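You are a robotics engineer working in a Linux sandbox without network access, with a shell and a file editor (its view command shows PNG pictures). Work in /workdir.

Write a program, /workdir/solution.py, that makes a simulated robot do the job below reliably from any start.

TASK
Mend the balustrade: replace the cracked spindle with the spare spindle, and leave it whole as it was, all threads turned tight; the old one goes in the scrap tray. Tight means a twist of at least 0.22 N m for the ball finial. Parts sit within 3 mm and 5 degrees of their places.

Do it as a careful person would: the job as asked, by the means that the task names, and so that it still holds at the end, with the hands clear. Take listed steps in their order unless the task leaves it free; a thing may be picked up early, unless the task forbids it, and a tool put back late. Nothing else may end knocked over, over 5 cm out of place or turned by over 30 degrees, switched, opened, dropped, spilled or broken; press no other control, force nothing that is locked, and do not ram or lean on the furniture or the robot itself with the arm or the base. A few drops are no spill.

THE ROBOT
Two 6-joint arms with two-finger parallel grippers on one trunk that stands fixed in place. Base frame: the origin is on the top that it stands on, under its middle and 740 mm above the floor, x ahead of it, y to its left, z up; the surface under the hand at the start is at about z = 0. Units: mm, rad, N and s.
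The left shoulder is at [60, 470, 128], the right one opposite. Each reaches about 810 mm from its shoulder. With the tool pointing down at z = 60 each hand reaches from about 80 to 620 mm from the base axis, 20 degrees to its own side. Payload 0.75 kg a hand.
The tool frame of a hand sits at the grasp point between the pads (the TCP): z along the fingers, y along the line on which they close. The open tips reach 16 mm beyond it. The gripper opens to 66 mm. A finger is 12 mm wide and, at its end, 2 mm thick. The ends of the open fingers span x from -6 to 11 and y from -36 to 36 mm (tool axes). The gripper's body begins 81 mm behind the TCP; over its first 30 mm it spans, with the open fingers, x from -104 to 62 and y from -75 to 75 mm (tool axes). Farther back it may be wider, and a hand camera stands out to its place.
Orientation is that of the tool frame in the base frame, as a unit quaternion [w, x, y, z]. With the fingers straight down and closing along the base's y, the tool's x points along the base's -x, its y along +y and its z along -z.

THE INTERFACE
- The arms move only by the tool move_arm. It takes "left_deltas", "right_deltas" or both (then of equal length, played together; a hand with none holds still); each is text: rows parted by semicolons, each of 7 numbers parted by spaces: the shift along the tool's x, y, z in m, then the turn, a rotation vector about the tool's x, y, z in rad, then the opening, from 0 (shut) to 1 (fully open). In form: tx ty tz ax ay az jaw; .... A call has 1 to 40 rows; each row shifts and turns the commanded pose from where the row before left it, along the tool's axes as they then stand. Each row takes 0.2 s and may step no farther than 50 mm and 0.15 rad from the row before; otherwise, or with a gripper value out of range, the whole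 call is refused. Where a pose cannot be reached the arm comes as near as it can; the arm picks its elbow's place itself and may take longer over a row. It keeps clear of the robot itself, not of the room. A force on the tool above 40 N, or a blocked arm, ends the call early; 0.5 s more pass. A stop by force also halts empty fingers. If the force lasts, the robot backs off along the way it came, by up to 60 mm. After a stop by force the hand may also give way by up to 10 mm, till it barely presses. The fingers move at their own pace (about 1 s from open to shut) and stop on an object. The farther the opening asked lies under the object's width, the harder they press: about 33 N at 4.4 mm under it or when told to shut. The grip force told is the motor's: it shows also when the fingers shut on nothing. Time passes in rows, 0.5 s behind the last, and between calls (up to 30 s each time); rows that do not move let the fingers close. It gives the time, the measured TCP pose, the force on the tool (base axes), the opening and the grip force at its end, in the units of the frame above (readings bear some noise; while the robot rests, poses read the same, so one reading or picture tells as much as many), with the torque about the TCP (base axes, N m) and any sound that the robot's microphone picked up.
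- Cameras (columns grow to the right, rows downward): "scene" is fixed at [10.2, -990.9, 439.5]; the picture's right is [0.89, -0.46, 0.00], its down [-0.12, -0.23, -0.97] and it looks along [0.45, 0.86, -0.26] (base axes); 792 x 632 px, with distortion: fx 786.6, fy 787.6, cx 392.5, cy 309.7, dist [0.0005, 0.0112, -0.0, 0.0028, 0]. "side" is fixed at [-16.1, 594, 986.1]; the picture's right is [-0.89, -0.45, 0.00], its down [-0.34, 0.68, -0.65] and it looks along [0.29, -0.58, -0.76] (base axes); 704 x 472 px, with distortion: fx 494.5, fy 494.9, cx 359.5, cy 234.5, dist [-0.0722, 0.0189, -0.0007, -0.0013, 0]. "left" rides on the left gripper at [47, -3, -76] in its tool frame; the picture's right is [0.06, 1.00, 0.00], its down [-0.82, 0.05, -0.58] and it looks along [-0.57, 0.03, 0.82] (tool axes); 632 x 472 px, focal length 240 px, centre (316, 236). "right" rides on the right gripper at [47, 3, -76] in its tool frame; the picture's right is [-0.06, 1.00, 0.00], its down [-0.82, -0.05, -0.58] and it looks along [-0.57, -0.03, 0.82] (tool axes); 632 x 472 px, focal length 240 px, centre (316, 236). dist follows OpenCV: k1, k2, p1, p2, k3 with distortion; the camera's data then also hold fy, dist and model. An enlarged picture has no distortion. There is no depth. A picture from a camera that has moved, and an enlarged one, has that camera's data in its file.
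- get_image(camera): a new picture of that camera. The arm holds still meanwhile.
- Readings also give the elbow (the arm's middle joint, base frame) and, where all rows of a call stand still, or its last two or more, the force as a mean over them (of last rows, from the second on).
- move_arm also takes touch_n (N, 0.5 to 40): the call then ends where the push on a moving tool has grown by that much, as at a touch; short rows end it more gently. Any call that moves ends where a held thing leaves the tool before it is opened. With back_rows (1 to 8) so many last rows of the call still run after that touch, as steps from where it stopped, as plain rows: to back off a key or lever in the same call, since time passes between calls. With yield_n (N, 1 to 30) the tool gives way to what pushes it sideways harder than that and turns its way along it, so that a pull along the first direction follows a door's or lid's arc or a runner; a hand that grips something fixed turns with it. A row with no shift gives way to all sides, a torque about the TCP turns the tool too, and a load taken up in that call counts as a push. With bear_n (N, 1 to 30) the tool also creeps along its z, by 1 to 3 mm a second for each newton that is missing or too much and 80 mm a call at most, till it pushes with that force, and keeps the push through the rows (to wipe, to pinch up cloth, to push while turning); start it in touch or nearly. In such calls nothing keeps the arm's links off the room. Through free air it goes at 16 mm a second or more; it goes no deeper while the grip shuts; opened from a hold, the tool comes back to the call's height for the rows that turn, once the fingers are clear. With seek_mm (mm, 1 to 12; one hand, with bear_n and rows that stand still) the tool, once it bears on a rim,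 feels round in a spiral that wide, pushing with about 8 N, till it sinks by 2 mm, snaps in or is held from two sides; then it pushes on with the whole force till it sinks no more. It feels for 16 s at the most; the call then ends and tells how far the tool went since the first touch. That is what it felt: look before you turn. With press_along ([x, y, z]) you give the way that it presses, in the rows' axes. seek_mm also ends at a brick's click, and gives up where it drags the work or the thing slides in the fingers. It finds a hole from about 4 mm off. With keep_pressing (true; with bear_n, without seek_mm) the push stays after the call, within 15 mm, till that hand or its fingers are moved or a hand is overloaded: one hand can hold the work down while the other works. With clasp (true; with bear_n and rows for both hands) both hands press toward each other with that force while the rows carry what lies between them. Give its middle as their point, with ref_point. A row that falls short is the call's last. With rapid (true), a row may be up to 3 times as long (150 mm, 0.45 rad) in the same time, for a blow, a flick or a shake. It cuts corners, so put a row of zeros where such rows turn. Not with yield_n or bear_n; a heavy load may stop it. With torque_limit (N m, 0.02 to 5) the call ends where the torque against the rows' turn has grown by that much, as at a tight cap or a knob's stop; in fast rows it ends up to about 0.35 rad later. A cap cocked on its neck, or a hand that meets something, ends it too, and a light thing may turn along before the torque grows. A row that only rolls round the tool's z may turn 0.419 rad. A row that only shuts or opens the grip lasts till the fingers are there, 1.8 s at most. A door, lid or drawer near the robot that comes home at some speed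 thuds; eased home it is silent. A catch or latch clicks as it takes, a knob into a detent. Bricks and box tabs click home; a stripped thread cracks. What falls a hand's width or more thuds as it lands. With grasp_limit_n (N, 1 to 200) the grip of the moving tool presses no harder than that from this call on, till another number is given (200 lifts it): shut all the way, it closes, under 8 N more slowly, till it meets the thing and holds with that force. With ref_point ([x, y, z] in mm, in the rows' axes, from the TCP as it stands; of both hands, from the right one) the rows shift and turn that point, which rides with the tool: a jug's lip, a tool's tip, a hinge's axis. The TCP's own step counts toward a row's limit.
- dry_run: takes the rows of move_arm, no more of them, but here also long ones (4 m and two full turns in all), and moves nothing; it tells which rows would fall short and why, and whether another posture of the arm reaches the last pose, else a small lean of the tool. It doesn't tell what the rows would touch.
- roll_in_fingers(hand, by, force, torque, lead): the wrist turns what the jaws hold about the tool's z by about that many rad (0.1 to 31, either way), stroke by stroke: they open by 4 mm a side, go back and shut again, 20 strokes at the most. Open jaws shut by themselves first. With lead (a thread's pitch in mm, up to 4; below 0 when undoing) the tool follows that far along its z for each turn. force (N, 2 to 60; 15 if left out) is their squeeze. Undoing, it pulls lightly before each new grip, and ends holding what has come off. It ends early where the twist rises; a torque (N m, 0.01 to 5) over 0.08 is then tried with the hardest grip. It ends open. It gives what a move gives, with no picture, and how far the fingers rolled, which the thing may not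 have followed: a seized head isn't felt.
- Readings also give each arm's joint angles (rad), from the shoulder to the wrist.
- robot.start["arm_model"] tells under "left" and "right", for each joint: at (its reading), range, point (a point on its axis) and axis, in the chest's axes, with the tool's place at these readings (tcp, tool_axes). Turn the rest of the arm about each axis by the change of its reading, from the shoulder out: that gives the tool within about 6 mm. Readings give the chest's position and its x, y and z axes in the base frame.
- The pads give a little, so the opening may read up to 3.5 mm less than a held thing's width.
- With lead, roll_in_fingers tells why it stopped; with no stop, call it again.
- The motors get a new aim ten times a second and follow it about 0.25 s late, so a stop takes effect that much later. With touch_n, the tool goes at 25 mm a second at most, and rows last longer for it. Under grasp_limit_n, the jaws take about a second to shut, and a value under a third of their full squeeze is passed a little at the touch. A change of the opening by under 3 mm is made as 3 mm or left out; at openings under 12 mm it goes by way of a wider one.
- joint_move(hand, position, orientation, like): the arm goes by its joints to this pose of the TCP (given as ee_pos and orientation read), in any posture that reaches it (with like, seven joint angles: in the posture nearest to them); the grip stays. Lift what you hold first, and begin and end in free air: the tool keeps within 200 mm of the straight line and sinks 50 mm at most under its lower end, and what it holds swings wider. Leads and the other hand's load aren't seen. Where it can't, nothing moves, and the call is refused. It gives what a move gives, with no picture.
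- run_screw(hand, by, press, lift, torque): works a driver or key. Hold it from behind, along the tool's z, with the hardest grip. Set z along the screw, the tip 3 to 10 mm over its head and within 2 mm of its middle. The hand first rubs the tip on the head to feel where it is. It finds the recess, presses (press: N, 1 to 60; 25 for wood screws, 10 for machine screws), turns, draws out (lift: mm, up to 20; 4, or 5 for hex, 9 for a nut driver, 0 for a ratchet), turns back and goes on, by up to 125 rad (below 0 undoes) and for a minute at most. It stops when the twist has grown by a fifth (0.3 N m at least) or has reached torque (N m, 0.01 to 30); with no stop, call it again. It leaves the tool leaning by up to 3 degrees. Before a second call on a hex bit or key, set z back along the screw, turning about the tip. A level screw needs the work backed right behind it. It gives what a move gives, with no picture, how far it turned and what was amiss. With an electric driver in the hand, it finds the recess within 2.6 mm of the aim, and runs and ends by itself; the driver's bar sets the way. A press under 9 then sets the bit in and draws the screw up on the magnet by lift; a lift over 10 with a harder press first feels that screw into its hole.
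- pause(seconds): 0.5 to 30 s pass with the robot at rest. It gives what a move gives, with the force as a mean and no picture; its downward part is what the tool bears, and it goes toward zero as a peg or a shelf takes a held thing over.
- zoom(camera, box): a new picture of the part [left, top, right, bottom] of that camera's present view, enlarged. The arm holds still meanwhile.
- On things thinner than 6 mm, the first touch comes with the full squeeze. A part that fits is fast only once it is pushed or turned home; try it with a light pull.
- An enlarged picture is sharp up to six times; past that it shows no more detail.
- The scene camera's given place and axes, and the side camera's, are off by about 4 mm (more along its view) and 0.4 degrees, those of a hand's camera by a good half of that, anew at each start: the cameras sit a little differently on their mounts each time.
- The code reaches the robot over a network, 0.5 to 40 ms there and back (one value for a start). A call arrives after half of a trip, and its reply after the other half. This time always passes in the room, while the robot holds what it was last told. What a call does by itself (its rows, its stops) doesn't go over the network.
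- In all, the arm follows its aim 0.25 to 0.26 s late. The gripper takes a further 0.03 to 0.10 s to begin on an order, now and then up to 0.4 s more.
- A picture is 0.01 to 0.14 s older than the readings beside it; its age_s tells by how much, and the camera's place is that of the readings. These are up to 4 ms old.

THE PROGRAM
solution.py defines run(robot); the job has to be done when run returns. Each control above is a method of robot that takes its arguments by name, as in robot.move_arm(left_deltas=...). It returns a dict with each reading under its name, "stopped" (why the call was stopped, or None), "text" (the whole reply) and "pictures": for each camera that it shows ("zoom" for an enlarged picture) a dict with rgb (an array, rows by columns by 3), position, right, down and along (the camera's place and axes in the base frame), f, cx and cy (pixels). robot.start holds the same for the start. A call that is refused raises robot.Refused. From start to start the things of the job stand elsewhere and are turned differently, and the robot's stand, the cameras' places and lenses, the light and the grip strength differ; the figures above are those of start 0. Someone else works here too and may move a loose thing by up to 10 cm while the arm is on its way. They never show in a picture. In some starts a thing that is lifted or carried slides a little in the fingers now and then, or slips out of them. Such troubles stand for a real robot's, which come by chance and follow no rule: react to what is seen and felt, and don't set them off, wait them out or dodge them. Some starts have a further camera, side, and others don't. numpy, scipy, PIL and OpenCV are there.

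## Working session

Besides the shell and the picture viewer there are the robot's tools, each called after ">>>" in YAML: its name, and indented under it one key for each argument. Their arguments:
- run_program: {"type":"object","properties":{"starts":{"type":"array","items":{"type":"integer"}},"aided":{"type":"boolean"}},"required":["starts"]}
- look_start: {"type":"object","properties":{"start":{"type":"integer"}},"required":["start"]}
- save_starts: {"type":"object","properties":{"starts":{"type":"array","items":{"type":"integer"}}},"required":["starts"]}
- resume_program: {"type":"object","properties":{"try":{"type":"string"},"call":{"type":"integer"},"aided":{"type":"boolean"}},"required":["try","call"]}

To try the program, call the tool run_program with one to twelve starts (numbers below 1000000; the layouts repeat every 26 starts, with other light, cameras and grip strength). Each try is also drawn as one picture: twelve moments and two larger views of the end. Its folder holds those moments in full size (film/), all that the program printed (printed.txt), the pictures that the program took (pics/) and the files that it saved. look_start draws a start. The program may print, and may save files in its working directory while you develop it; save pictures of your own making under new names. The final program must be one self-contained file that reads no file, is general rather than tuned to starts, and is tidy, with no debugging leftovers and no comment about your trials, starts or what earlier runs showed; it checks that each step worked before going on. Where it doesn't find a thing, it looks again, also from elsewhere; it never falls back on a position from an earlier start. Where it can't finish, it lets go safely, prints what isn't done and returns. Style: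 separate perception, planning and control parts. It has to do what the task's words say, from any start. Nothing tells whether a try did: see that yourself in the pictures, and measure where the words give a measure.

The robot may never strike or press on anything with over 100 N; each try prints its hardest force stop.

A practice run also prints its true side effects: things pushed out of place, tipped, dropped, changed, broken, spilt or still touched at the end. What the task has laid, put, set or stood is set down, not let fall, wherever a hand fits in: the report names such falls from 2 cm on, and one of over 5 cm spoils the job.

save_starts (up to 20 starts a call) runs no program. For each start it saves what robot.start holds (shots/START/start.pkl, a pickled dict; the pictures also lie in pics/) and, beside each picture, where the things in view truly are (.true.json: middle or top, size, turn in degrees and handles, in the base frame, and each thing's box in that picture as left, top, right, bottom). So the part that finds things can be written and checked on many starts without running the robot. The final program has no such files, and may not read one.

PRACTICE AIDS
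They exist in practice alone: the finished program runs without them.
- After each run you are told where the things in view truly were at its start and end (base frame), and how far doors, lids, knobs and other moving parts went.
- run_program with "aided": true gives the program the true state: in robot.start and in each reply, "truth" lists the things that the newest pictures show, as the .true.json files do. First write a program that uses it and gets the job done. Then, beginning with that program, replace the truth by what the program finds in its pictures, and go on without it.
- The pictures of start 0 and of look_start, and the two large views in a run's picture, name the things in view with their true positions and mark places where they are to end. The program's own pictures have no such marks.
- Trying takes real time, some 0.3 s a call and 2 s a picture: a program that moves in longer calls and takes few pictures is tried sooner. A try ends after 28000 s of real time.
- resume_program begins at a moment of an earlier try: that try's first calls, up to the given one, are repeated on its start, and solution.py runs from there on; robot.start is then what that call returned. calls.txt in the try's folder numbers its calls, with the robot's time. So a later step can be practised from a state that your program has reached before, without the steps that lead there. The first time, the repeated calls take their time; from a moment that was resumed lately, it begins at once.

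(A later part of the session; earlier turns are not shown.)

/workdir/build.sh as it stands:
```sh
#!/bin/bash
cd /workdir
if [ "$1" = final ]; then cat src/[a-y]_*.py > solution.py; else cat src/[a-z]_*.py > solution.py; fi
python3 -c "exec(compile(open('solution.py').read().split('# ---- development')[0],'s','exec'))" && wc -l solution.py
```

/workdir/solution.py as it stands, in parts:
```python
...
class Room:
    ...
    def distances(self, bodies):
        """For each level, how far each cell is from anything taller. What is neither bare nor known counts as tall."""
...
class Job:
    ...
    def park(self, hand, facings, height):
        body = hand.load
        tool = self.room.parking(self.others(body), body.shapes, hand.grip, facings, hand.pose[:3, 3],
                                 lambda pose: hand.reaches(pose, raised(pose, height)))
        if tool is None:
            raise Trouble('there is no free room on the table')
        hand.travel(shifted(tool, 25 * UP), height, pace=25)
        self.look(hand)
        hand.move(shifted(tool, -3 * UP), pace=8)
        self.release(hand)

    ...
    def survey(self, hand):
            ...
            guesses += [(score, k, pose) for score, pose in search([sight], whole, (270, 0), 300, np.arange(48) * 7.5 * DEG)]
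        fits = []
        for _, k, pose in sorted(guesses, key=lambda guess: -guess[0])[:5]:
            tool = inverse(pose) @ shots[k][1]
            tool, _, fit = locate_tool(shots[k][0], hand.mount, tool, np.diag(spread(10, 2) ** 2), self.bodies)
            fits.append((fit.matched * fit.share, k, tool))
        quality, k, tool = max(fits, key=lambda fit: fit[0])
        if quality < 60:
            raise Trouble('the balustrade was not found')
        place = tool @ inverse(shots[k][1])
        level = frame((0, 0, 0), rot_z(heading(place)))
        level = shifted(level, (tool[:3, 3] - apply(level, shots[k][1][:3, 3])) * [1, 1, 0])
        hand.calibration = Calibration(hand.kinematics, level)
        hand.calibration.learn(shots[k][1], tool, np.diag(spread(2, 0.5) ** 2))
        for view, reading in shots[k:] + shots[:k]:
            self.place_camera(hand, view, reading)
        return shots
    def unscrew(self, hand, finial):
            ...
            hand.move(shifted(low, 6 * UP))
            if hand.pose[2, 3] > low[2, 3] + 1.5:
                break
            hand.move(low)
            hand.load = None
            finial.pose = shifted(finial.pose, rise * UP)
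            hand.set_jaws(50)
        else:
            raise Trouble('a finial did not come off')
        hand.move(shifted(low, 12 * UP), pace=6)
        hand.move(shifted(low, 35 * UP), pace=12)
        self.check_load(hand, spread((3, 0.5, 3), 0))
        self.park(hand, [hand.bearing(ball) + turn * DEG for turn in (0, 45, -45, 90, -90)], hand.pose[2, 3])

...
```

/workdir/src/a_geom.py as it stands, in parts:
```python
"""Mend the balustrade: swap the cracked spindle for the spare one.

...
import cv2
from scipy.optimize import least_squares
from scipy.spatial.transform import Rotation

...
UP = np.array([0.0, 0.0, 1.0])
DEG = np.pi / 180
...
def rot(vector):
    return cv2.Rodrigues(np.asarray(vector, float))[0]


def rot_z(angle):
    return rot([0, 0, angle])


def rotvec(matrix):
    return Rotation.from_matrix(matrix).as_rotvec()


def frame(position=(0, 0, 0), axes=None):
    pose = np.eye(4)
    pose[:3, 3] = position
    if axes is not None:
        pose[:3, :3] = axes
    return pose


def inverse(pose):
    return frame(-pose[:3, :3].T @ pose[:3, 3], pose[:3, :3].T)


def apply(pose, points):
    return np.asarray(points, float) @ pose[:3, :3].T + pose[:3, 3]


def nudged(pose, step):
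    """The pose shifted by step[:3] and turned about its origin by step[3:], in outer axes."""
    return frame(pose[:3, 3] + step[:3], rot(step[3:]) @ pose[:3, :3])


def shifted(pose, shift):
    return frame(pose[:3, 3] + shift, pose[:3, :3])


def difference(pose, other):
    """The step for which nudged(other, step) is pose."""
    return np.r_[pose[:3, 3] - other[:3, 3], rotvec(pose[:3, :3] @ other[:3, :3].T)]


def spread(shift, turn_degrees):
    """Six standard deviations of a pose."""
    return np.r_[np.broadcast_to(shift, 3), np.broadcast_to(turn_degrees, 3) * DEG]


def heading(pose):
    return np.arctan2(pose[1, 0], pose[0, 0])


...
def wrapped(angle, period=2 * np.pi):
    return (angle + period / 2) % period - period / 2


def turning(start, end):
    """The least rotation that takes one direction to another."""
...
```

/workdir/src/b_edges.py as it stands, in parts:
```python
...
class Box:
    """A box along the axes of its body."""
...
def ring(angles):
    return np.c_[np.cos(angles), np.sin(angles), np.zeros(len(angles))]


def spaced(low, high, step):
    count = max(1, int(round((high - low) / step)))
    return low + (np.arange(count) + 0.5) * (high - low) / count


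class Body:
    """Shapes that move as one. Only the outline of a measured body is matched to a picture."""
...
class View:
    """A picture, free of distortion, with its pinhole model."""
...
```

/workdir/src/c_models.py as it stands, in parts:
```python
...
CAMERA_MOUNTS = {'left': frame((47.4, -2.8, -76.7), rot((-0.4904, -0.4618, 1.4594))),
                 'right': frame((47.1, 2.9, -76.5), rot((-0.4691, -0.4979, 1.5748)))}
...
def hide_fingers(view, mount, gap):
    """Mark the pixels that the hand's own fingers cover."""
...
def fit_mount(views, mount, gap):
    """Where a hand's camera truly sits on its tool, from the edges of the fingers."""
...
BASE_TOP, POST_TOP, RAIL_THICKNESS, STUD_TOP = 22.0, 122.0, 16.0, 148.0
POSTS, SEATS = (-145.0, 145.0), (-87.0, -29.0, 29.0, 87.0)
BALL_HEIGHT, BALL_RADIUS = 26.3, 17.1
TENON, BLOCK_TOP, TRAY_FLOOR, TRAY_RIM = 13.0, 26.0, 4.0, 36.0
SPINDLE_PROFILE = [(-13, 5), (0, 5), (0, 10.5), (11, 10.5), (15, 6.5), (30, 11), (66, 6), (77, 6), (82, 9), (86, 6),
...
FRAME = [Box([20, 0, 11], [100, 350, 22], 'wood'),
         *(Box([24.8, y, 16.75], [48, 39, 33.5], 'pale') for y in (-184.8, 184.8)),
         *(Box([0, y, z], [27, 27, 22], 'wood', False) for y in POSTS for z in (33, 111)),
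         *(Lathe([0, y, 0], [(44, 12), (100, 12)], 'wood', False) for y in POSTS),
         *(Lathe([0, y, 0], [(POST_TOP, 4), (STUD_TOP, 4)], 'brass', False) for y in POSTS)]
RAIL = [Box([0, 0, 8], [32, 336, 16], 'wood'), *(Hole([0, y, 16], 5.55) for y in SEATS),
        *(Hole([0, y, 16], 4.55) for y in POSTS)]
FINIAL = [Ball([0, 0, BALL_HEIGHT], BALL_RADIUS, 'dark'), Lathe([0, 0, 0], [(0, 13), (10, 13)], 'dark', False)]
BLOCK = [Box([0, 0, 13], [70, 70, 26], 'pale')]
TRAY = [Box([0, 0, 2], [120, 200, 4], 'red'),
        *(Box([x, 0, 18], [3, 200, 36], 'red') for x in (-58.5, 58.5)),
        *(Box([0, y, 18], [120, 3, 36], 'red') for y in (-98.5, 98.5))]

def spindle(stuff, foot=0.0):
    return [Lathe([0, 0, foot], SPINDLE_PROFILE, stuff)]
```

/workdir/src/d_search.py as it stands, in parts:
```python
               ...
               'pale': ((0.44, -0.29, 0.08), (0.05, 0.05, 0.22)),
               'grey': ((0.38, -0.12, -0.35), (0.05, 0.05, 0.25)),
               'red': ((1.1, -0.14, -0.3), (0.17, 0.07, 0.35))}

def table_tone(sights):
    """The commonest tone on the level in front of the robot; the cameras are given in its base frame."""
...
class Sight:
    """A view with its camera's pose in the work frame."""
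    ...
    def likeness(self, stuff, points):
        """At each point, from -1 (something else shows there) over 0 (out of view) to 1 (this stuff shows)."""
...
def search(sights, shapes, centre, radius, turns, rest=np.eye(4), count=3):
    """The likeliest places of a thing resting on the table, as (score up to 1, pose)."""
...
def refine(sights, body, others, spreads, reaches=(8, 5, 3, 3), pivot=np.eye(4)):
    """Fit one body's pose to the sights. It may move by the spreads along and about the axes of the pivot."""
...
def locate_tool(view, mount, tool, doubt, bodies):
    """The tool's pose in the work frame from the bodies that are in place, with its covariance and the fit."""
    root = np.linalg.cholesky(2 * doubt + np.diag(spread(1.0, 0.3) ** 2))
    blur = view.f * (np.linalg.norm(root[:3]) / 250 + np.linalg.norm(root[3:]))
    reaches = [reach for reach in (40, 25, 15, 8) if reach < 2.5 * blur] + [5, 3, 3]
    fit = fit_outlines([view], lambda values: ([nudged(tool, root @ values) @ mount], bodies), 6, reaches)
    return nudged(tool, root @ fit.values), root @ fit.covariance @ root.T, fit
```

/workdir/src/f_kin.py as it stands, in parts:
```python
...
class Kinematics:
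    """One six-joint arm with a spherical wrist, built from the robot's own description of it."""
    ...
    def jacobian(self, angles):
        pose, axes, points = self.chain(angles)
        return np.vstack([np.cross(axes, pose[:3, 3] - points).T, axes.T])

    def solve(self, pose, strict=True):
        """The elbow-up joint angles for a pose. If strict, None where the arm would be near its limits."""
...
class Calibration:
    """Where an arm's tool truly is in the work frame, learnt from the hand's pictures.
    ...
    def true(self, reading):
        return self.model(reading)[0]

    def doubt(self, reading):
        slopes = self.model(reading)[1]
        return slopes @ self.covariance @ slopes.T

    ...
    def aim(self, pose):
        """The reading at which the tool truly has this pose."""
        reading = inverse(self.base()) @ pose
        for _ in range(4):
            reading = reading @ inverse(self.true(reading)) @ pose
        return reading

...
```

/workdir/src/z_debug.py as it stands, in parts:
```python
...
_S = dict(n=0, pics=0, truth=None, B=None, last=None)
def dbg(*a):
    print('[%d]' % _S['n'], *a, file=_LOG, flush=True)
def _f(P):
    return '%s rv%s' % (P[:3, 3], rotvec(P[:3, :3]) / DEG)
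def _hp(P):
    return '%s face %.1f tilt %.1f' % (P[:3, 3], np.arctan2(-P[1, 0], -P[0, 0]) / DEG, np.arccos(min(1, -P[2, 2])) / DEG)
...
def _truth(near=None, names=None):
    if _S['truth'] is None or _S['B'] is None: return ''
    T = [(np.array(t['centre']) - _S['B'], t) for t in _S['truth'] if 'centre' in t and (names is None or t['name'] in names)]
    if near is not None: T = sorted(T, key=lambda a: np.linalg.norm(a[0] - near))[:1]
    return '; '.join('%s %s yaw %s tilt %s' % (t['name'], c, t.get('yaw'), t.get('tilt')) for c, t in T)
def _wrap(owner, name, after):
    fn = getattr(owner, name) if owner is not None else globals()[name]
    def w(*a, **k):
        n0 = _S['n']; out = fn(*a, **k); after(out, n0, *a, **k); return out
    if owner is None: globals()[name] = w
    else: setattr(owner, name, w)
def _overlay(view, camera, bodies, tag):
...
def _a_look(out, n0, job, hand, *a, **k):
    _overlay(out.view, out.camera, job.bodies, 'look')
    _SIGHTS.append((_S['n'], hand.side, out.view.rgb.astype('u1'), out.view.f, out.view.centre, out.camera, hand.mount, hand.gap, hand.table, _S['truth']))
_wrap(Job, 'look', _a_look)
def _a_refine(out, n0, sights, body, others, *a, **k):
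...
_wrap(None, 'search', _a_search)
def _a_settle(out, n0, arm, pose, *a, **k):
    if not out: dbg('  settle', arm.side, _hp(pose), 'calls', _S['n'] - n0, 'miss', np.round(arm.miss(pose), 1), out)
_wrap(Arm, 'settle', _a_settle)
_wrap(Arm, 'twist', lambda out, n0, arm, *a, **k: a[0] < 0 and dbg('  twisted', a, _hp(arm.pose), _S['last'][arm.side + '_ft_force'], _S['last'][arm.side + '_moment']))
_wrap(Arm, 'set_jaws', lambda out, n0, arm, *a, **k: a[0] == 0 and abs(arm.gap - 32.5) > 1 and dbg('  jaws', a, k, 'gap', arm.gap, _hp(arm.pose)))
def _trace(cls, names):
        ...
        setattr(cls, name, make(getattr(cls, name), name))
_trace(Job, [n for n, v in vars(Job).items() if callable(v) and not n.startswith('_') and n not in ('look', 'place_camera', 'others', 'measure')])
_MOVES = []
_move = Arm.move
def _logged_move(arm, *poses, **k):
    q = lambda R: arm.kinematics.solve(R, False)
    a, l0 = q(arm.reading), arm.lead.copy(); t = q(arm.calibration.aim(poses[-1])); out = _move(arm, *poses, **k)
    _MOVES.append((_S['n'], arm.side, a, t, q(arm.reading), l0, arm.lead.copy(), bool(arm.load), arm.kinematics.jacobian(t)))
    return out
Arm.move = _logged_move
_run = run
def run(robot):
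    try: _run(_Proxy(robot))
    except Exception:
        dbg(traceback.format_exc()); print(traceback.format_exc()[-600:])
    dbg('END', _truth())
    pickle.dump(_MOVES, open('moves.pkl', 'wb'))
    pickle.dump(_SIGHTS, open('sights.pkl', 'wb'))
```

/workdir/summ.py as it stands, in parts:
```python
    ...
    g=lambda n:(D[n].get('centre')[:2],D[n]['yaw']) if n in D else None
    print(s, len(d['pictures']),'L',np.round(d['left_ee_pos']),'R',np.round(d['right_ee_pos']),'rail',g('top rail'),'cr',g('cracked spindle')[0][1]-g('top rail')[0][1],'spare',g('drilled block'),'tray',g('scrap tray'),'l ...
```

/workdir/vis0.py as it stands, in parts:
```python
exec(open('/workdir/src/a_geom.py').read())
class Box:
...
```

```bash
cd /workdir && python3 - <<'E'
s=open('src/c_models.py').read()
s=s.replace("""        *(Box([x, 0, 18], [3, 200, 36], 'red') for x in (-58.5, 58.5)),
        *(Box([0, y, 18], [120, 3, 36], 'red') for y in (-98.5, 98.5))]""","""        *(Box([x, 0, 16.5], [3, 200, 33], 'red') for x in (-58.5, 58.5)),
        *(Box([0, y, 16.5], [120, 3, 33], 'red') for y in (-98.5, 98.5))]""")
s=s.replace("TENON, BLOCK_TOP, TRAY_FLOOR, TRAY_RIM = 13.0, 26.0, 4.0, 36.0","TENON, BLOCK_TOP, TRAY_FLOOR = 13.0, 26.0, 4.0")
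s+='''

class Part(Body):
    """A thing of the job. Its looks repeat when it is turned by `period` about its z; 0 means that it is round."""

    def __init__(self, name, shapes, pose, period=0.0, width=0.0, measured=False):
        super().__init__(shapes, pose, measured)
        self.name, self.period, self.width = name, period, width

    @property
    def place(self):
        return self.pose[:3, 3]
'''
open('src/c_models.py','w').write(s)
s=open('src/d_search.py').read()
s=s.replace("'grey': ((0.38, -0.12, -0.35), (0.05, 0.05, 0.25))","'grey': ((0.38, -0.12, -0.2), (0.05, 0.045, 0.33))").replace("'red': ((1.1, -0.14, -0.3), (0.17, 0.07, 0.35))","'red': ((1.05, -0.1, -0.25), (0.19, 0.06, 0.35))")
open('src/d_search.py','w').write(s)
s=open('src/a_geom.py').read()
s=s.replace("from scipy.optimize import least_squares\n","")
open('src/a_geom.py','w').write(s)
E
cat > src/e_scene.py <<'E'


# ======================================================================================
# Perception: keeping track of the scene
# ======================================================================================


class Room:
    """A map of the table in the work frame: where bare top has been seen, and how tall things are elsewhere."""
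    CELL, REACH, TALL = 5.0, 750.0, 285.0
    LEVELS = np.array([0.0, 28.0, 46.0, 100.0, 150.0, 184.0])

    def __init__(self):
        line = spaced(-self.REACH, self.REACH, self.CELL)
        self.spots = np.stack([*np.meshgrid(line, line), np.zeros((len(line), len(line)))], -1)
        self.bare = np.zeros(self.spots.shape[:2], bool)
        self.distances = None

    def learn(self, sight):
        near = np.linalg.norm(self.spots - sight.camera[:3, 3], axis=-1) < 2 * sight.camera[2, 3]
        self.bare[near] |= sight.likeness('table', self.spots[near]) > 0.3

    def cells(self, points):
        return np.clip((points[..., :2] + self.REACH) / self.CELL, 0, len(self.bare) - 1).astype(np.int32)

    def cover(self, points, margin):
        mask, outline = np.zeros(self.bare.shape, np.uint8), cv2.convexHull(self.cells(points))
        cv2.fillConvexPoly(mask, outline, 1)
        return cv2.polylines(mask, [outline], True, 1, 1 + int(2 * margin / self.CELL)) > 0

    def furnish(self, bodies):
        """Work out, level by level, how far each cell is from anything taller. Unknown cells count as tall."""
        heights = cv2.morphologyEx(np.uint8(~self.bare), cv2.MORPH_OPEN, np.ones((4, 4), np.uint8)) * self.TALL
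        hulls = [apply(body.pose, shape.hull()) for body in bodies for shape in body.shapes]
        for hull in hulls:
            heights[self.cover(hull, 25) & ~self.bare] = 10
        for hull in hulls:
            covered = self.cover(hull, 0)
            heights[covered] = np.maximum(heights[covered], hull[:, 2].max())
        self.distances = np.array([cv2.distanceTransform(np.uint8(heights <= level), cv2.DIST_L2, 5) * self.CELL
                                   for level in self.LEVELS])

    def clearance(self, points, headroom=10.0):
        """The least level distance from each set of points to things that are tall enough to meet them."""
        level = np.maximum(np.searchsorted(self.LEVELS, points[..., 2] - headroom) - 1, 0)
        cell = self.cells(points)
        found = self.distances[level, cell[..., 1], cell[..., 0]]
        return np.where(points[..., 2] > self.TALL + headroom, np.inf, found).min(-1)


class Scene:
    """What is known about the parts, kept up to date from the hands' pictures."""

    def __init__(self):
        self.frame = Part('balustrade', FRAME, np.eye(4), measured=True)
        self.rail = Part('rail', RAIL, frame((0, 0, POST_TOP)), np.pi, 32, measured=True)
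        self.finials = [Part('finial', FINIAL, frame((0, y, RAIL_TOP)), 0, 34, measured=True) for y in POSTS]
        self.spindles = [Part('spindle', spindle('pale'), frame((0, y, BASE_TOP)), 0, 19) for y in SEATS]
        self.block = Part('block with the spare', BLOCK + spindle('pale', BLOCK_TOP), np.eye(4), np.pi / 2)
        self.tray = Part('tray', TRAY, np.eye(4), np.pi)
        self.parts = [self.frame, self.rail, *self.finials, *self.spindles]
        self.room = Room()

    def others(self, *left_out):
        return [part for part in self.parts if part not in left_out]

    def room_without(self, *left_out):
        self.room.furnish(self.others(*left_out))
        return self.room

    def place_tool(self, hand, view, reading):
        """Find where a picture was taken from, and let the arm learn from it."""
        expected = hand.calibration.true(reading)
        tool, covariance, fit = locate_tool(view, hand.mount, expected, hand.calibration.doubt(reading), self.parts)
        if fit.share < 0.5 or fit.matched < 60:
            return expected
        hand.calibration.learn(reading, tool, covariance)
        return tool

    def sight(self, hand, view, tool):
        sight = Sight(view, tool @ hand.mount, hand.table)
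        self.room.learn(sight)
        return sight

    def look(self, hand):
        view = hand.snap()
        hide_fingers(view, hand.mount, hand.gap)
        return self.sight(hand, view, self.place_tool(hand, view, hand.reading))

    def tie(self, hand, shots):
        """From a first round of (view, reading), learn the hand's camera and where the balustrade stands."""
        hand.mount = fit_mount([view for view, _ in shots], CAMERA_MOUNTS[hand.side], hand.gap)[0]
        for view, _ in shots:
            hide_fingers(view, hand.mount, hand.gap)
        hand.table = table_tone([(view, reading @ hand.mount) for view, reading in shots])
        whole, guesses, fits = FRAME + [Box([0, 0, POST_TOP + 8], [32, 336, 16], 'wood')], [], []
        for k, (view, reading) in enumerate(shots):
            sight = Sight(view, reading @ hand.mount, hand.table)
            guesses += [(*found, k) for found in search([sight], whole, (270, 0), 300, np.arange(48) * 7.5 * DEG)]
        for _, pose, k in sorted(guesses, key=lambda guess: -guess[0])[:6]:
            view, reading = shots[k]
            tool, _, fit = locate_tool(view, hand.mount, inverse(pose) @ reading, np.diag(spread(10, 2) ** 2), self.parts)
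            fits.append((fit.matched * fit.share ** 2, k, tool))
        quality, k, tool = max(fits, key=lambda fit: fit[0])
        if quality < 60:
            return False
        axes = rot_z(heading(tool @ inverse(shots[k][1])))
        place = frame((tool[:3, 3] - axes @ shots[k][1][:3, 3]) * [1, 1, 0], axes)
        hand.calibration = Calibration(hand.kinematics, place)
        hand.calibration.learn(shots[k][1], tool, np.diag(spread(2, 0.5) ** 2))
        for view, reading in shots[k:] + shots[:k]:
            self.place_tool(hand, view, reading)
        return True

    def spot(self, sights, part, centre, radius):
        """Find a part that stands on the table near a place."""
        turns = np.arange(0, part.period, 7.5 * DEG) if part.period else [0.0]
        twins = [other.place for other in self.others(part) if other.name == part.name]
        found = []
        for score, pose in search(sights, part.shapes, centre, radius, turns):
            if score > 0.3 and all(np.linalg.norm(pose[:3, 3] - twin) > 30 for twin in twins):
                spreads = spread((8, 8, 1.0), (0, 0, 5 if part.period else 0))
                pose, fit = refine(sights, Body(part.shapes, pose), self.others(part), spreads, (14, 8, 5, 3, 3))
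                found.append((fit.matched * fit.share, fit.share, pose))
        matched, share, pose = max(found, key=lambda option: option[0], default=(0, 0, None))
        if share < 0.55 or matched < 15:
            return False
        part.pose = shifted(pose, -pose[2, 3] * UP)
        if part not in self.parts:
            self.parts.append(part)
        return True

    def confirm(self, sight, part):
        """Check that a standing part is about where it is thought to be, and correct its place."""
        spreads = spread((3, 3, 0.7), (0, 0, 2 if part.period else 0))
        pose, fit = refine([sight], part, self.others(part), spreads)
        if fit.share > 0.55:
            part.pose = shifted(pose, (part.pose - pose)[2, 3] * UP)
        return fit.share > 0.55

    def check_load(self, hand):
        """Measure how the load sits in the fingers."""
        sight, part = self.look(hand), hand.load
        tool = sight.camera @ inverse(hand.mount)
        part.pose = tool @ hand.grip
        pivot = frame(inverse(hand.grip)[:3, 3], tool[:3, :3])
        spreads = spread((3, 0.6, 2), {'finial': 0, 'rail': (1, 3, 1)}.get(part.name, (1, 5, 0)))
        for reaches in ((8, 5, 3, 3), (30, 20, 12, 6, 3, 3)):
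            pose, fit = refine([sight], part, self.others(part), spreads, reaches, pivot)
            if fit.share > 0.6:
                part.pose, hand.grip = pose, inverse(tool) @ pose
                break
        return sight

    def greyness(self, sight, part):
        """From -2 for a sound, pale spindle to 2 for a weathered, cracked one."""
        points = apply(part.pose, np.outer(np.arange(20, 100, 4), UP))
        return np.mean(sight.likeness('grey', points) - sight.likeness('pale', points))
E
sed -i 's/^BASE_TOP, POST_TOP, RAIL_THICKNESS, STUD_TOP = .*/BASE_TOP, POST_TOP, RAIL_TOP, STUD_TOP = 22.0, 122.0, 138.0, 148.0/' src/c_models.py
cat > src/g_plan.py <<'E'


# ======================================================================================
# Planning: poses of the hand, routes and places to set things down
# ======================================================================================

HAND_POINTS = np.array([[x, y, z] for xs, ys, z in (((-6, 11), (-36, 0, 36), 16), ((-25, 25), (-68, 0, 68), -55),
                                                    ((-35, 0, 30, 62), (-75, -37, 0, 37, 75), -78),
                                                    ((-118, -90, -60), (-30, 0, 30), -95), ((-122,), (-30, 0, 30), -130))
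                        for x in xs for y in ys], float)


def hand_pose(position, facing, lean=0.0):
    """Fingers down, the camera looking along the heading `facing` and the fingers leaning that way too."""
    return frame(position, rot_z(facing) @ rot([0, -lean, 0]) @ np.diag([-1.0, 1.0, -1.0]))


def facing_of(pose):
    return np.arctan2(-pose[1, 0], -pose[0, 0])


def raised(pose, height):
    return shifted(pose, UP * max(height - pose[2, 3], 0))


def backed(pose, distance):
    return pose @ frame((0, 0, -distance))


def upright(place, grip, facing):
    """The tool's pose that stands a held, round thing upright at a place."""
    tool = hand_pose((0, 0, 0), facing)
    tool = frame((0, 0, 0), turning((tool @ grip)[:3, 2], UP)) @ tool
    return shifted(tool, place - (tool @ grip)[:3, 3])


def levelled(place, grip, facing):
    """The tool's pose that lays the held rail level at a place, along the heading that the hand faces."""
    turn = heading(hand_pose((0, 0, 0), facing) @ grip)
    return frame(place, rot_z(turn + wrapped(facing - 90 * DEG - turn, np.pi))) @ inverse(grip)


def swept_points(hand):
    """Points that outline the hand and its load, in the tool's frame."""
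    if not hand.load:
        return HAND_POINTS
    hull = np.vstack([shape.hull() for shape in hand.load.shapes])
    corners = np.array([[x, y, z] for x in (0, 1) for y in (0, 1) for z in (0, 1)]) * np.ptp(hull, axis=0) + hull.min(0)
    ribs = [np.linspace(corners[a], corners[a | bit], 12) for a in range(8) for bit in (1, 2, 4) if not a & bit]
    return np.vstack([HAND_POINTS, apply(hand.grip, np.vstack(ribs))])


def plan_route(room, hand, end):
    """Poses that lead up, across and to above the end, as low and short as leaves room all the way."""
    start, points, options = hand.pose, swept_points(hand), []
    for lift in np.arange(0, 330, 20.0):
        height = min(start[2, 3], end[2, 3]) + lift
        first, last = raised(start, height), raised(end, height)
        if not hand.reaches(last) or lift and not hand.reaches(first):
            break
        for lane in (None, -60, 60, -100, 100):
            poses = [first, last]
            if lane:
                poses[1:1] = [shifted(pose, [lane - pose[0, 3], 0, 0]) for pose in poses]
                if not hand.reaches(*poses[1:3]):
                    continue
            way = [pose for a, b in zip(poses, poses[1:]) for pose in hand.line(a, b)]
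            room_left = room.clearance(np.array([apply(pose, points) for pose in [first, *way]])).min()
            length = sum(np.linalg.norm(a[:3, 3] - b[:3, 3]) for a, b in zip([start, *poses], [*poses, end]))
            options.append((40 * min(room_left, 22) - length - (40 if lane else 0), poses))
            if room_left >= 22 and not lane:
                return max(options, key=lambda option: option[0])[1]
    return max(options, key=lambda option: option[0], default=(0, None))[1]


def plan_parking(room, hand, facings, stand):
    """The tool's pose for setting the load down near by, with room around it. stand(place, grip, facing) poses it."""
    points, origin, options = swept_points(hand), hand.load.place, []
    places = room.spots[::2, ::2][room.distances[0, ::2, ::2] > 25]
    places = places[np.linalg.norm(places[:, :2] - origin[:2], axis=1) < 380]
    for rank, facing in enumerate(facings):
        tool = stand(np.zeros(3), hand.grip, facing)
        room_left = room.clearance(places[:, None] + apply(tool, points))
        score = np.minimum(room_left, 40) - 0.06 * np.linalg.norm(places[:, :2] - origin[:2], axis=1) - 2 * rank
        options += [(score[k], tool, places[k]) for k in np.flatnonzero(room_left > 10)]
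    for _, tool, place in sorted(options, key=lambda option: -option[0]):
        if hand.reaches(shifted(tool, place), raised(shifted(tool, place), 215)):
            return shifted(tool, place)
    return None


def roomiest(room, hand, poses, hover=40.0):
    """Of poses in the order of preference, one that the hand reaches with the most room around it."""
    poses = [pose for pose in poses if hand.reaches(pose, backed(pose, hover), shifted(pose, hover * UP))]
    scores = [min(room.clearance(apply(pose, HAND_POINTS), 4), 35) - rank / len(poses) * 8
              for rank, pose in enumerate(poses)]
    return poses[int(np.argmax(scores))] if poses else None
E
cat > src/h_arm.py <<'E'


# ======================================================================================
# Control
# ======================================================================================


class Trouble(Exception):
    """A step did not work."""


# Which parts of the pose (shift x, y, z, turn x, y, z) a move corrects from the readings.
FREE, GUIDED, BLIND = np.ones(6), np.array([1, 1, 0, 1, 1, 1]), np.zeros(6)


class Arm:
    """Moves one tool to true poses in the work frame, in spite of its joints' friction."""
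    FULL_GAP = 66.0

    def __init__(self, robot, side):
        self.robot, self.side, self.sign = robot, side, 1 if side == 'left' else -1
        chest = frame(robot.start['chest position'], np.array(robot.start['chest axes']).T)
        self.kinematics = Kinematics(robot.start['arm_model'][side], chest)
        self.calibration = Calibration(self.kinematics, np.eye(4))
        self.opening, self.squeeze = self.FULL_GAP, 200
        self.lead, self.roughness = np.zeros(6), np.ones(6)
        self.note(robot.start)
        self.aimed = self.reading

    def note(self, reply):
        w, *xyz = reply[f'{self.side}_orientation']
        self.reading = frame(reply[f'{self.side}_ee_pos'], Rotation.from_quat([*xyz, w]).as_matrix())
        self.gap = reply[f'{self.side}_finger_gap']
        self.torque = reply[f'{self.side}_moment'][2]
        self.stopped = reply['stopped']

    @property
    def pose(self):
        return self.calibration.true(self.reading)

    def angles(self, reading):
        return self.kinematics.solve(reading, False)

    def reaches(self, *poses):
        return all(self.kinematics.solve(self.calibration.aim(pose)) is not None for pose in poses)

    def bearing(self, point):
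        """The heading from the shoulder to a point: facing that way, the wrist is in the middle of its range."""
        away = point - apply(self.calibration.base(), self.kinematics.shoulder)
        return np.arctan2(away[1], away[0])

    def between(self, start, end, pace):
        """Readings along a straight line, turning the way that the wrist allows."""
        roll = self.angles(end)[5] - self.angles(start)[5]
        roll *= np.sign(self.kinematics.axes[5] @ self.kinematics.home[:3, 2])
        swing = rotvec(end[:3, :3] @ rot_z(-roll) @ start[:3, :3].T)
        shift = end[:3, 3] - start[:3, 3]
        turn = np.linalg.norm(swing + roll * start[:3, 2]) + 0.3 * np.linalg.norm(swing)
        count = int(np.ceil(max(np.linalg.norm(shift) / pace, turn / 0.11, 1e-6)))
        return [frame(start[:3, 3] + share * shift, rot(share * swing) @ start[:3, :3] @ rot_z(share * roll))
                for share in np.arange(1, count + 1) / count]

    def line(self, start, end):
        """Roughly the poses that a move between two poses passes."""
        base = self.calibration.base()
        return [base @ pose for pose in self.between(inverse(base) @ start, inverse(base) @ end, 15)]

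    def friction(self, reading):
        """By how much each joint trails its command; the shoulder's friction grows with its load."""
        stretch = np.linalg.norm(reading[:2, 3] - self.kinematics.shoulder[:2])
        return self.roughness * [3.5, np.clip(0.04 * stretch - 7, 4, 14), 5.5, 1.2, 1.2, 4.0] / 1000

    def command(self, reading):
        """What the motors are told for the arm to stand at this reading."""
        return nudged(reading, self.kinematics.jacobian(self.angles(reading)) @ (self.lead * self.friction(reading)))

    def row(self, step=np.eye(4)):
        numbers = [*step[:3, 3] / 1000, *rotvec(step[:3, :3]), self.opening / self.FULL_GAP]
        return ' '.join(f'{number:.6f}' for number in numbers)

    def play(self, rows, **options):
        for first in range(0, len(rows), 40):
            deltas = {f'{self.side}_deltas': '; '.join(rows[first:first + 40])}
            self.note(self.robot.move_arm(**deltas, grasp_limit_n=self.squeeze, **options))
            if self.stopped:
                self.lead, self.aimed = np.zeros(6), self.reading
                return

    def move(self, *poses, pace=30.0, mode=FREE):
        """Go through the poses in straight lines, at `pace` mm a row."""
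        last = nudged(self.aimed, mode * difference(self.reading, self.aimed))
        rows, told, start = [], self.command(last), self.angles(last)
        for pose in poses:
            for reading in self.between(last, self.calibration.aim(pose), pace):
                self.lead = np.clip(self.lead + (self.angles(reading) - self.angles(last)) / 0.0025, -1, 1)
                rows.append(self.row(inverse(told) @ self.command(reading)))
                last, told = reading, self.command(reading)
        self.aimed = last
        self.play(rows + [self.row()] * (len(rows) > 2))
        if self.stopped:
            raise Trouble(f'the {self.side} arm was stopped: {self.stopped}')
        if mode is FREE and np.abs(self.angles(last) - start).max() < 0.06:
            short = (self.angles(last) - self.angles(self.reading)) * self.lead * (np.abs(self.lead) > 0.9)
            self.roughness = np.clip(self.roughness * (1 + 0.12 * np.clip(short / self.friction(last), -1, 1)), 0.6, 1.8)

    def miss(self, pose):
        """How far the tool is from a pose, in mm and degrees."""
        step = difference(pose, self.pose)
        return np.linalg.norm(step[:3]), np.linalg.norm(step[3:]) / DEG

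    def settle(self, pose, within=(2.0, 0.8), tries=4):
        """Correct the tool's pose in free air until it is near enough."""
        for _ in range(tries):
            if np.all(np.less(self.miss(pose), within)):
                return
            self.move(pose, pace=15)

    def approach(self, pose, distances=(16, 9, 5, 2, 0)):
        """Close in along the fingers in short steps, so that the joints keep turning one way."""
        for distance in distances:
            self.move(backed(pose, distance), pace=12)

    def set_jaws(self, opening, squeeze=200):
        self.opening, self.squeeze = opening, squeeze
        self.play([self.row()] * 3)

    def twist(self, angle, rise=0.0, step=0.35, **options):
        """Turn the downward tool anticlockwise about its own axis while it rises."""
        count = int(np.ceil(abs(angle) / step))
        self.aimed = self.aimed @ frame((0, 0, -rise), rot_z(-angle))
        self.play([self.row(frame((0, 0, -rise / count), rot_z(-angle / count)))] * count, **options)


class Hand(Arm):
    """An arm with its camera and what it holds."""

    def __init__(self, robot, side):
        self.load, self.grip = None, np.eye(4)
        self.mount, self.table = CAMERA_MOUNTS[side], np.zeros(3)
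        super().__init__(robot, side)

    def snap(self):
        return View(self.robot.get_image(camera=self.side)['pictures'][self.side])

    def play(self, rows, **options):
        super().play(rows, **options)
        if self.load and self.gap < 0.6 * self.load.width:
            part, self.load = self.load, None
            raise Trouble(f'the {part.name} slipped out of the fingers')
        if self.load:
            self.load.pose = self.pose @ self.grip

    def take(self, part, squeeze=200):
        self.set_jaws(0, squeeze)
        if not -6 < self.gap - part.width < 4:
            self.set_jaws(min(part.width + 24, self.FULL_GAP))
            raise Trouble(f'the fingers did not close on the {part.name}')
        part.measured = False
        self.load, self.grip = part, inverse(self.pose) @ part.pose

    def let_go(self, spare_gap=18):
        part, self.load = self.load, None
        self.set_jaws(part.width + spare_gap)

    def rise(self, height):
        """Draw the load straight up, pulling harder step by step if it sticks."""
        start = self.pose
        for step in (*range(4, int(height), 6), height, height):
            if self.pose[2, 3] < start[2, 3] + step - 3:
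                self.move(shifted(start, min(step, self.pose[2, 3] - start[2, 3] + 8) * UP), pace=6)
        self.settle(shifted(start, height * UP), (3, 1.5), 3)
        if self.pose[2, 3] < start[2, 3] + height - 6:
            raise Trouble(f'the {self.load.name} is stuck')

    def comes_up(self):
        """Try the load with a light pull, and ease off again if it is fast."""
        before, aimed = self.pose, self.calibration.true(self.aimed)
        self.move(shifted(before, 6 * UP), mode=BLIND)
        if self.pose[2, 3] > before[2, 3] + 1.5:
            return True
        self.move(aimed, mode=BLIND)
        return False
E
cat > src/i_job.py <<'E'


# ======================================================================================
# The job
# ======================================================================================

PITCH, STROKE = 1.25, 4.6
TIGHT = 0.34
# Sideways offsets at which a part is offered to its hole, one after the other.
OFFERS = np.vstack([np.zeros((3, 3)), 1.0 * ring(np.arange(4) * np.pi / 2), np.zeros((1, 3)),
                    1.8 * ring(np.arange(6) * np.pi / 3 + 0.5)])


class Job:
    def __init__(self, robot):
        self.hands = [Hand(robot, side) for side in ('left', 'right')]
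        self.scene, self.busy = Scene(), None

    # ---- getting about

    def hand_for(self, point):
        """The hand whose shoulder is nearest to a point, with the other one out of its way."""
        hand = min(self.hands, key=lambda hand: np.linalg.norm(
            apply(hand.calibration.base(), hand.kinematics.shoulder)[:2] - point[:2]))
        if self.busy not in (None, hand):
            self.rest(self.busy)
        self.busy = hand
        return hand

    def travel(self, hand, pose, within=(3.0, 1.5)):
        route = plan_route(self.scene.room_without(hand.load), hand, pose)
        if route is None:
            raise Trouble(f'the {hand.side} hand cannot reach its goal')
        for target in (*route, pose):
            if max(hand.miss(target)) > 3:
                hand.move(target, pace=22 if hand.load else 30)
                hand.settle(target, (6.0, 3.0), 3)
        hand.settle(pose, within)

    def rest(self, hand):
        self.travel(hand, hand.calibration.base() @ hand_pose((240, 420 * hand.sign, 330), -30 * DEG * hand.sign), (9, 4))

    def lookout(self, hand, place, height, facing):
        """A pose to look at a place from: above it, or as near to that as the arm reaches."""
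        back = -rot_z(hand.bearing(place))[:, 0]
        poses = [hand_pose(place * [1, 1, 0] + height * UP + shift * back, facing) for shift in range(0, 400, 20)]
        return next((pose for pose in poses if hand.reaches(pose)), hand.pose)

    # ---- finding things

    def survey(self):
        """Look all round from above, tie both arms to the balustrade and find the tray and the spare."""
        taken = []
        for hand in self.hands:
            hand.set_jaws(hand.FULL_GAP)
            shots, height = [], max(hand.reading[2, 3], 330)
            for place in ((230, 260 * hand.sign, height), (300, 220 * hand.sign, height)):
                for facing in (0, -70, -160, 70):
                    pose = hand_pose(place, facing * DEG * hand.sign)
                    hand.move(pose)
                    hand.settle(pose, (9, 4))
                    shots.append((hand.snap(), hand.reading))
                if self.scene.tie(hand, shots):
                    break
            else:
                raise Trouble('the balustrade was not found')
            hand.move(hand.calibration.base() @ hand_pose((240, 420 * hand.sign, height), 0))
            taken += [(hand, *shot) for shot in shots]
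        for hand, view, reading in taken:
            self.scene.sight(hand, view, hand.calibration.true(reading))
        for finial in self.scene.finials:
            hand = self.hand_for(finial.place)
            for turn in (-50, 40):
                self.travel(hand, self.lookout(hand, finial.place, 240, (turn - np.sign(finial.place[1]) * 90) * DEG))
                self.scene.look(hand)
        self.scene.room = Room()
        sights = [self.scene.sight(hand, view, hand.calibration.true(reading)) for hand, view, reading in taken]
        for part in (self.scene.tray, self.scene.block):
            if not self.scene.spot(sights, part, np.zeros(3), 520):
                raise Trouble(f'the {part.name} was not found')

    def find(self, part, height):
        """Look at a standing part from above, and search for it if it has been moved."""
        for turn, lift, radius in ((0, 0, 130), (0, 100, 200), (130, 100, 250), (-130, 100, 250)):
            hand = self.hand_for(part.place)
            self.travel(hand, self.lookout(hand, part.place, height + lift, hand.bearing(part.place) + turn * DEG))
            if self.scene.spot([self.scene.look(hand)], part, part.place, radius):
                return self.hand_for(part.place)
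        raise Trouble(f'the {part.name} was not found')

    # ---- picking up and setting down

    def reach_for(self, hand, part, grasps, opening):
        """Bring the open fingers round a standing part. grasps() lists the poses that would do."""
        grasp = roomiest(self.scene.room_without(part), hand, grasps())
        if grasp is None:
            raise Trouble(f'the {part.name} is out of reach')
        hand.set_jaws(opening)
        self.travel(hand, backed(grasp, 40))
        sight, before = self.scene.look(hand), part.pose
        if not part.measured and not self.scene.confirm(sight, part):
            raise Trouble(f'the {part.name} is not where it was')
        hand.approach(part.pose @ inverse(before) @ grasp)

    def park(self, hand, facings, stand):
        tool = plan_parking(self.scene.room_without(hand.load), hand, facings, stand)
        if tool is None:
            raise Trouble('there is no free room on the table')
        place, part = (tool @ hand.grip)[:3, 3], hand.load
        self.travel(hand, shifted(tool, 25 * UP))
        self.scene.check_load(hand)
        tool = stand(place, hand.grip, facing_of(tool))
        hand.approach(tool, (12, 5))
        hand.move(shifted(tool, -2 * UP), pace=4, mode=GUIDED)
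        hand.let_go()
        part.pose = frame(part.place * [1, 1, 0], rot_z(heading(part.pose)))
        hand.move(shifted(hand.pose, 45 * UP), pace=15)

    def offer(self, hand, target, mouth, offset, mode=GUIDED):
        """Lower the load at the mouth of its hole and press lightly. target(place) poses the tool."""
        hand.move(target(mouth + 12 * UP), pace=12)
        hand.settle(target(mouth + 12 * UP), (3, 1))
        self.scene.check_load(hand)
        for height in (8, 5, 3, 1.5):
            hand.move(target(mouth + offset + height * UP), pace=4)
        for height in (-0.5, -2.5, -4.5):
            hand.move(target(mouth + offset + height * UP), pace=4, mode=mode)

    def withdraw(self, hand):
        hand.move(shifted(hand.calibration.true(hand.aimed), 10 * UP), pace=5, mode=BLIND)

    # ---- the steps

    def unscrew(self, finial):
        hand = self.hand_for(finial.place)
        ball = lambda: finial.place + (BALL_HEIGHT + 2) * UP
        self.reach_for(hand, finial, lambda: [hand_pose(ball(), -np.sign(finial.place[1]) * 90 * DEG)], 58)
        for _ in range(18):
            grasp = hand_pose(ball(), hand.bearing(finial.place) - STROKE / 2)
            hand.move(grasp)
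            hand.settle(grasp)
            hand.take(finial)
            rise, before = PITCH * STROKE / (2 * np.pi), finial.pose
            hand.twist(STROKE, rise)
            if hand.comes_up():
                break
            hand.let_go()
            finial.pose = shifted(before, rise * UP)
        else:
            raise Trouble('a finial did not come off')
        hand.rise(26)
        self.scene.check_load(hand)
        self.park(hand, hand.bearing(finial.place) + np.array([0, 45, -45, 90, -90]) * DEG, upright)

    def rail_grasps(self, hand):
        rail = self.scene.rail
        along = heading(rail.pose) + 90 * DEG
        along = -hand.sign * 90 * DEG + wrapped(along + hand.sign * 90 * DEG, np.pi)
        return [hand_pose(rail.place + 19.5 * UP, facing) for facing in (along, along + np.pi)]

    def lift_rail(self):
        rail = self.scene.rail
        hand = self.hand_for(rail.place - [0, 5, 0])
        self.reach_for(hand, rail, lambda: self.rail_grasps(hand)[:1], 56)
        hand.take(rail)
        hand.rise(42)
        self.scene.check_load(hand)
        self.park(hand, facing_of(hand.pose) + np.array([0, -20, 20, -45, 45, -90, 90]) * DEG, levelled)

    def tell_cracked(self):
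        hand = self.hand_for(self.scene.tray.place)
        for aside in (-60, 60):
            self.travel(hand, self.lookout(hand, np.array([aside, 60 * hand.sign, 0]), 220, hand.bearing(np.zeros(3))))
            sight = self.scene.look(hand)
            greyness = [self.scene.greyness(sight, part) for part in self.scene.spindles]
            if np.diff(np.sort(greyness))[-1] > 0.8:
                self.cracked = self.scene.spindles[int(np.argmax(greyness))]
                self.cracked.name, self.cracked.shapes = 'cracked spindle', spindle('grey')
                self.seat = self.cracked.place
                return
        raise Trouble('the cracked spindle could not be told from the others')

    def discard(self):
        cracked, tray = self.cracked, self.scene.tray
        hand = self.hand_for(tray.place)
        collar = apply(cracked.pose, 93 * UP)
        leans = [backed(hand_pose(collar, hand.bearing(collar), lean), 4) for lean in np.arange(14, 36, 2) * DEG]
        cracked.measured = True
        self.reach_for(hand, cracked, lambda: leans, 44)
        hand.take(cracked)
        hand.rise(36)
        self.scene.check_load(hand)
        for turn in (0, 100, -100):
            self.travel(hand, self.lookout(hand, tray.place, 230, hand.bearing(tray.place) + turn * DEG))
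            if self.scene.spot([self.scene.check_load(hand)], tray, tray.place, 160):
                break
        else:
            raise Trouble('the tray was not found')
        foot = apply(hand.grip, -TENON * UP)
        length = np.linalg.norm(foot)
        ends = [hand_pose(apply(tray.pose, [0, side * offset, TRAY_FLOOR + 18]), heading(tray.pose) + side * 90 * DEG, lean)
                for lean in (-12 * DEG, 0) for offset in (45, 30) for side in (-1, 1)]
        end = roomiest(self.scene.room_without(cracked), hand, ends, 100)
        ahead = rot_z(facing_of(end))[:, 0]
        steep, flat = np.arcsin(-(end[:3, :3] @ foot)[2] / length), np.arcsin(14 / length)
        arc = [shifted(end, length * ((np.cos(slope) - np.cos(flat)) * ahead + (np.sin(slope) - np.sin(flat)) * UP))
               for slope in np.linspace(steep, flat, 6)]
        self.travel(hand, shifted(arc[0], 14 * UP))
        hand.move(arc[0], pace=6)
        hand.set_jaws(0, 10)
        for pose in arc[1:]:
            hand.move(pose, pace=8)
        hand.let_go()
        self.scene.parts.remove(cracked)
        hand.move(shifted(hand.pose, 120 * UP), pace=15)
        self.scene.look(hand)

    def fit_spare(self):
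        block = self.scene.block
        hand = self.find(block, 200)
        turns = np.array([0, 40, -40, 80, -80, 120, -120]) * DEG
        self.reach_for(hand, block, lambda: [hand_pose(block.place + (BLOCK_TOP + 95) * UP, hand.bearing(block.place) + turn)
                                             for turn in turns], 44)
        spare = Part('spare spindle', spindle('pale'), shifted(block.pose, BLOCK_TOP * UP), 0, 19)
        hand.take(spare)
        block.shapes = BLOCK
        self.scene.parts.append(spare)
        hand.rise(30)
        self.scene.check_load(hand)
        target = lambda place: upright(place, hand.grip, -hand.sign * 90 * DEG)
        mouth = self.seat + TENON * UP
        self.travel(hand, target(mouth + 16 * UP))
        for offset in OFFERS:
            self.offer(hand, target, mouth, offset)
            if spare.place[2] < mouth[2] - 2.5:
                break
            self.withdraw(hand)
        else:
            raise Trouble('the spare spindle did not find its hole')
        for height in (5, 1, -2):
            hand.move(target(self.seat + height * UP), pace=4, mode=GUIDED)
        if spare.place[2] > self.seat[2] + 2:
            raise Trouble('the spare spindle did not go home')
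        hand.let_go(24)
        spare.pose = frame(self.seat)
        hand.move(shifted(hand.pose, 55 * UP), pace=15)
        self.scene.look(hand)

    def fit_rail(self):
        rail = self.scene.rail
        hand = self.find(rail, 150)
        self.reach_for(hand, rail, lambda: self.rail_grasps(hand), 56)
        hand.take(rail)
        hand.rise(30)
        self.scene.check_load(hand)
        target = lambda place: levelled(place, hand.grip, -hand.sign * 90 * DEG)
        highest = lambda: apply(rail.pose, [[0, y, 0] for y in POSTS])[:, 2].max()
        steer = np.array([1, 1, 0, 0, 0, 1])
        self.travel(hand, target((STUD_TOP + 16) * UP))
        for offset in OFFERS:
            self.offer(hand, target, STUD_TOP * UP, offset, steer)
            if highest() < STUD_TOP - 1:
                self.scene.check_load(hand)
                if highest() < STUD_TOP - 1:
                    break
            self.withdraw(hand)
        else:
            raise Trouble('the rail did not find the studs')
        for height in (139, 134, 129, 124, 119):
            hand.move(target(height * UP), pace=4, mode=BLIND)
        self.scene.check_load(hand)
        if highest() > POST_TOP + 2:
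            raise Trouble('the rail did not go home')
        hand.let_go()
        rail.pose = frame((*rail.place[:2], POST_TOP), rot_z(heading(rail.pose)))
        hand.move(shifted(hand.pose, 45 * UP), pace=15)

    def screw_on(self, finial, y):
        hand = self.find(finial, 130)
        turns = np.array([0, 40, -40, 80, -80, 120, -120]) * DEG
        self.reach_for(hand, finial, lambda: [hand_pose(finial.place + (BALL_HEIGHT + 2) * UP,
                                                        hand.bearing(finial.place) + turn) for turn in turns], 56)
        hand.take(finial)
        hand.rise(30)
        mouth, sink = np.array([0, y, STUD_TOP]), PITCH * STROKE / (2 * np.pi)
        start = hand.bearing(mouth) + STROKE / 2
        target = lambda place: upright(place, hand.grip, start)
        self.travel(hand, upright(mouth + 16 * UP, hand.grip, -np.sign(y) * 90 * DEG))
        self.scene.check_load(hand)
        for offset in OFFERS:
            self.offer(hand, target, mouth - 1.5 * UP, offset)
            hand.set_jaws(0, 12)
            hand.twist(-STROKE, -sink, 0.2, torque_limit=0.15)
            hand.set_jaws(0)
            if not hand.comes_up():
                break
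            self.withdraw(hand)
        else:
            raise Trouble('a finial did not take its thread')
        height = STUD_TOP - 3
        for _ in range(14):
            hand.let_go()
            finial.pose = frame((0, y, height))
            grasp = hand_pose(finial.place + (BALL_HEIGHT + 2) * UP, start)
            hand.move(grasp)
            hand.settle(grasp)
            hand.take(finial, 12)
            hand.twist(-STROKE, -sink, 0.2, torque_limit=0.15)
            if hand.stopped:
                break
            height = max(height - sink, RAIL_TOP)
        hand.set_jaws(0)
        for _ in range(40):
            hand.twist(-0.012)
            if hand.torque > TIGHT:
                break
        hand.let_go()
        finial.pose = frame((0, y, RAIL_TOP))
        hand.move(shifted(hand.pose, 45 * UP), pace=15)
        self.scene.look(hand)


def run(robot):
    job = Job(robot)
    job.survey()
    for finial in job.scene.finials[::-1]:
        job.unscrew(finial)
    job.lift_rail()
    job.tell_cracked()
    job.discard()
    job.fit_spare()
    job.fit_rail()
    for finial, y in zip(job.scene.finials, POSTS):
        job.screw_on(finial, y)
    job.rest(job.busy)
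E
python3 - <<'E'
s=open('/workdir/src/z_debug.py').read()
s=s.replace("_overlay(out.view, out.camera, job.bodies, 'look')","_overlay(out.view, out.camera, job.parts, 'look')").replace("_wrap(Job, 'look', _a_look)","_wrap(Scene, 'look', _a_look)")
a=s.index("def _a_settle"); b=s.index("_wrap(Arm, 'twist'")
s=s[:a]+s[b:]
a=s.index("_MOVES = []"); b=s.index("_run = run\n")
s=s[:a]+'''_move = Arm.move
def _logged_move(arm, *poses, **k):
    try: _move(arm, *poses, **k)
    finally:
        if arm.load and k.get('pace') == 4: dbg('    mv', _f(arm.load.pose), 'F', _S['last'][arm.side + '_ft_force'], 'want z %.1f' % (poses[-1] @ arm.grip)[2, 3])
Arm.move = _logged_move
_wrap(None, 'plan_route', lambda out, n0, room, hand, end: dbg('  route', hand.side, [P[:3, 3].round() for P in out or []], '->', _hp(end)))
_wrap(Hand, 'comes_up', lambda out, n0, hand: out and dbg('  comes up'))
_wrap(Hand, 'take', lambda out, n0, hand, part, *a: dbg('  took', part.name, 'gap', hand.gap, 'grip', _f(hand.grip), hand.roughness) if part.place[2] < 100 or part.name != 'finial' else 0)
'''+s[b:]
s=s.replace("    pickle.dump(_MOVES, open('moves.pkl', 'wb'))\n","")
s=s.replace("n not in ('look', 'place_camera', 'others', 'measure')","n not in ('hand_for', 'travel', 'lookout', 'rail_grasps', 'rest')")
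s=s.replace("a[0] == 0 and abs(arm.gap - 32.5) > 1 and dbg(","False and dbg(")
s=s.replace("print(traceback.format_exc()[-600:])","print(traceback.format_exc()[-200:])")
s=s.replace("    dbg('END', _truth())","    dbg('END', _truth()); cv2.imwrite('end.jpg', robot.get_image(camera='scene')['pictures']['scene']['rgb'][..., ::-1])")
open('/workdir/src/z_debug.py','w').write(s)
E
./build.sh
```

```text
1616 solution.py
```

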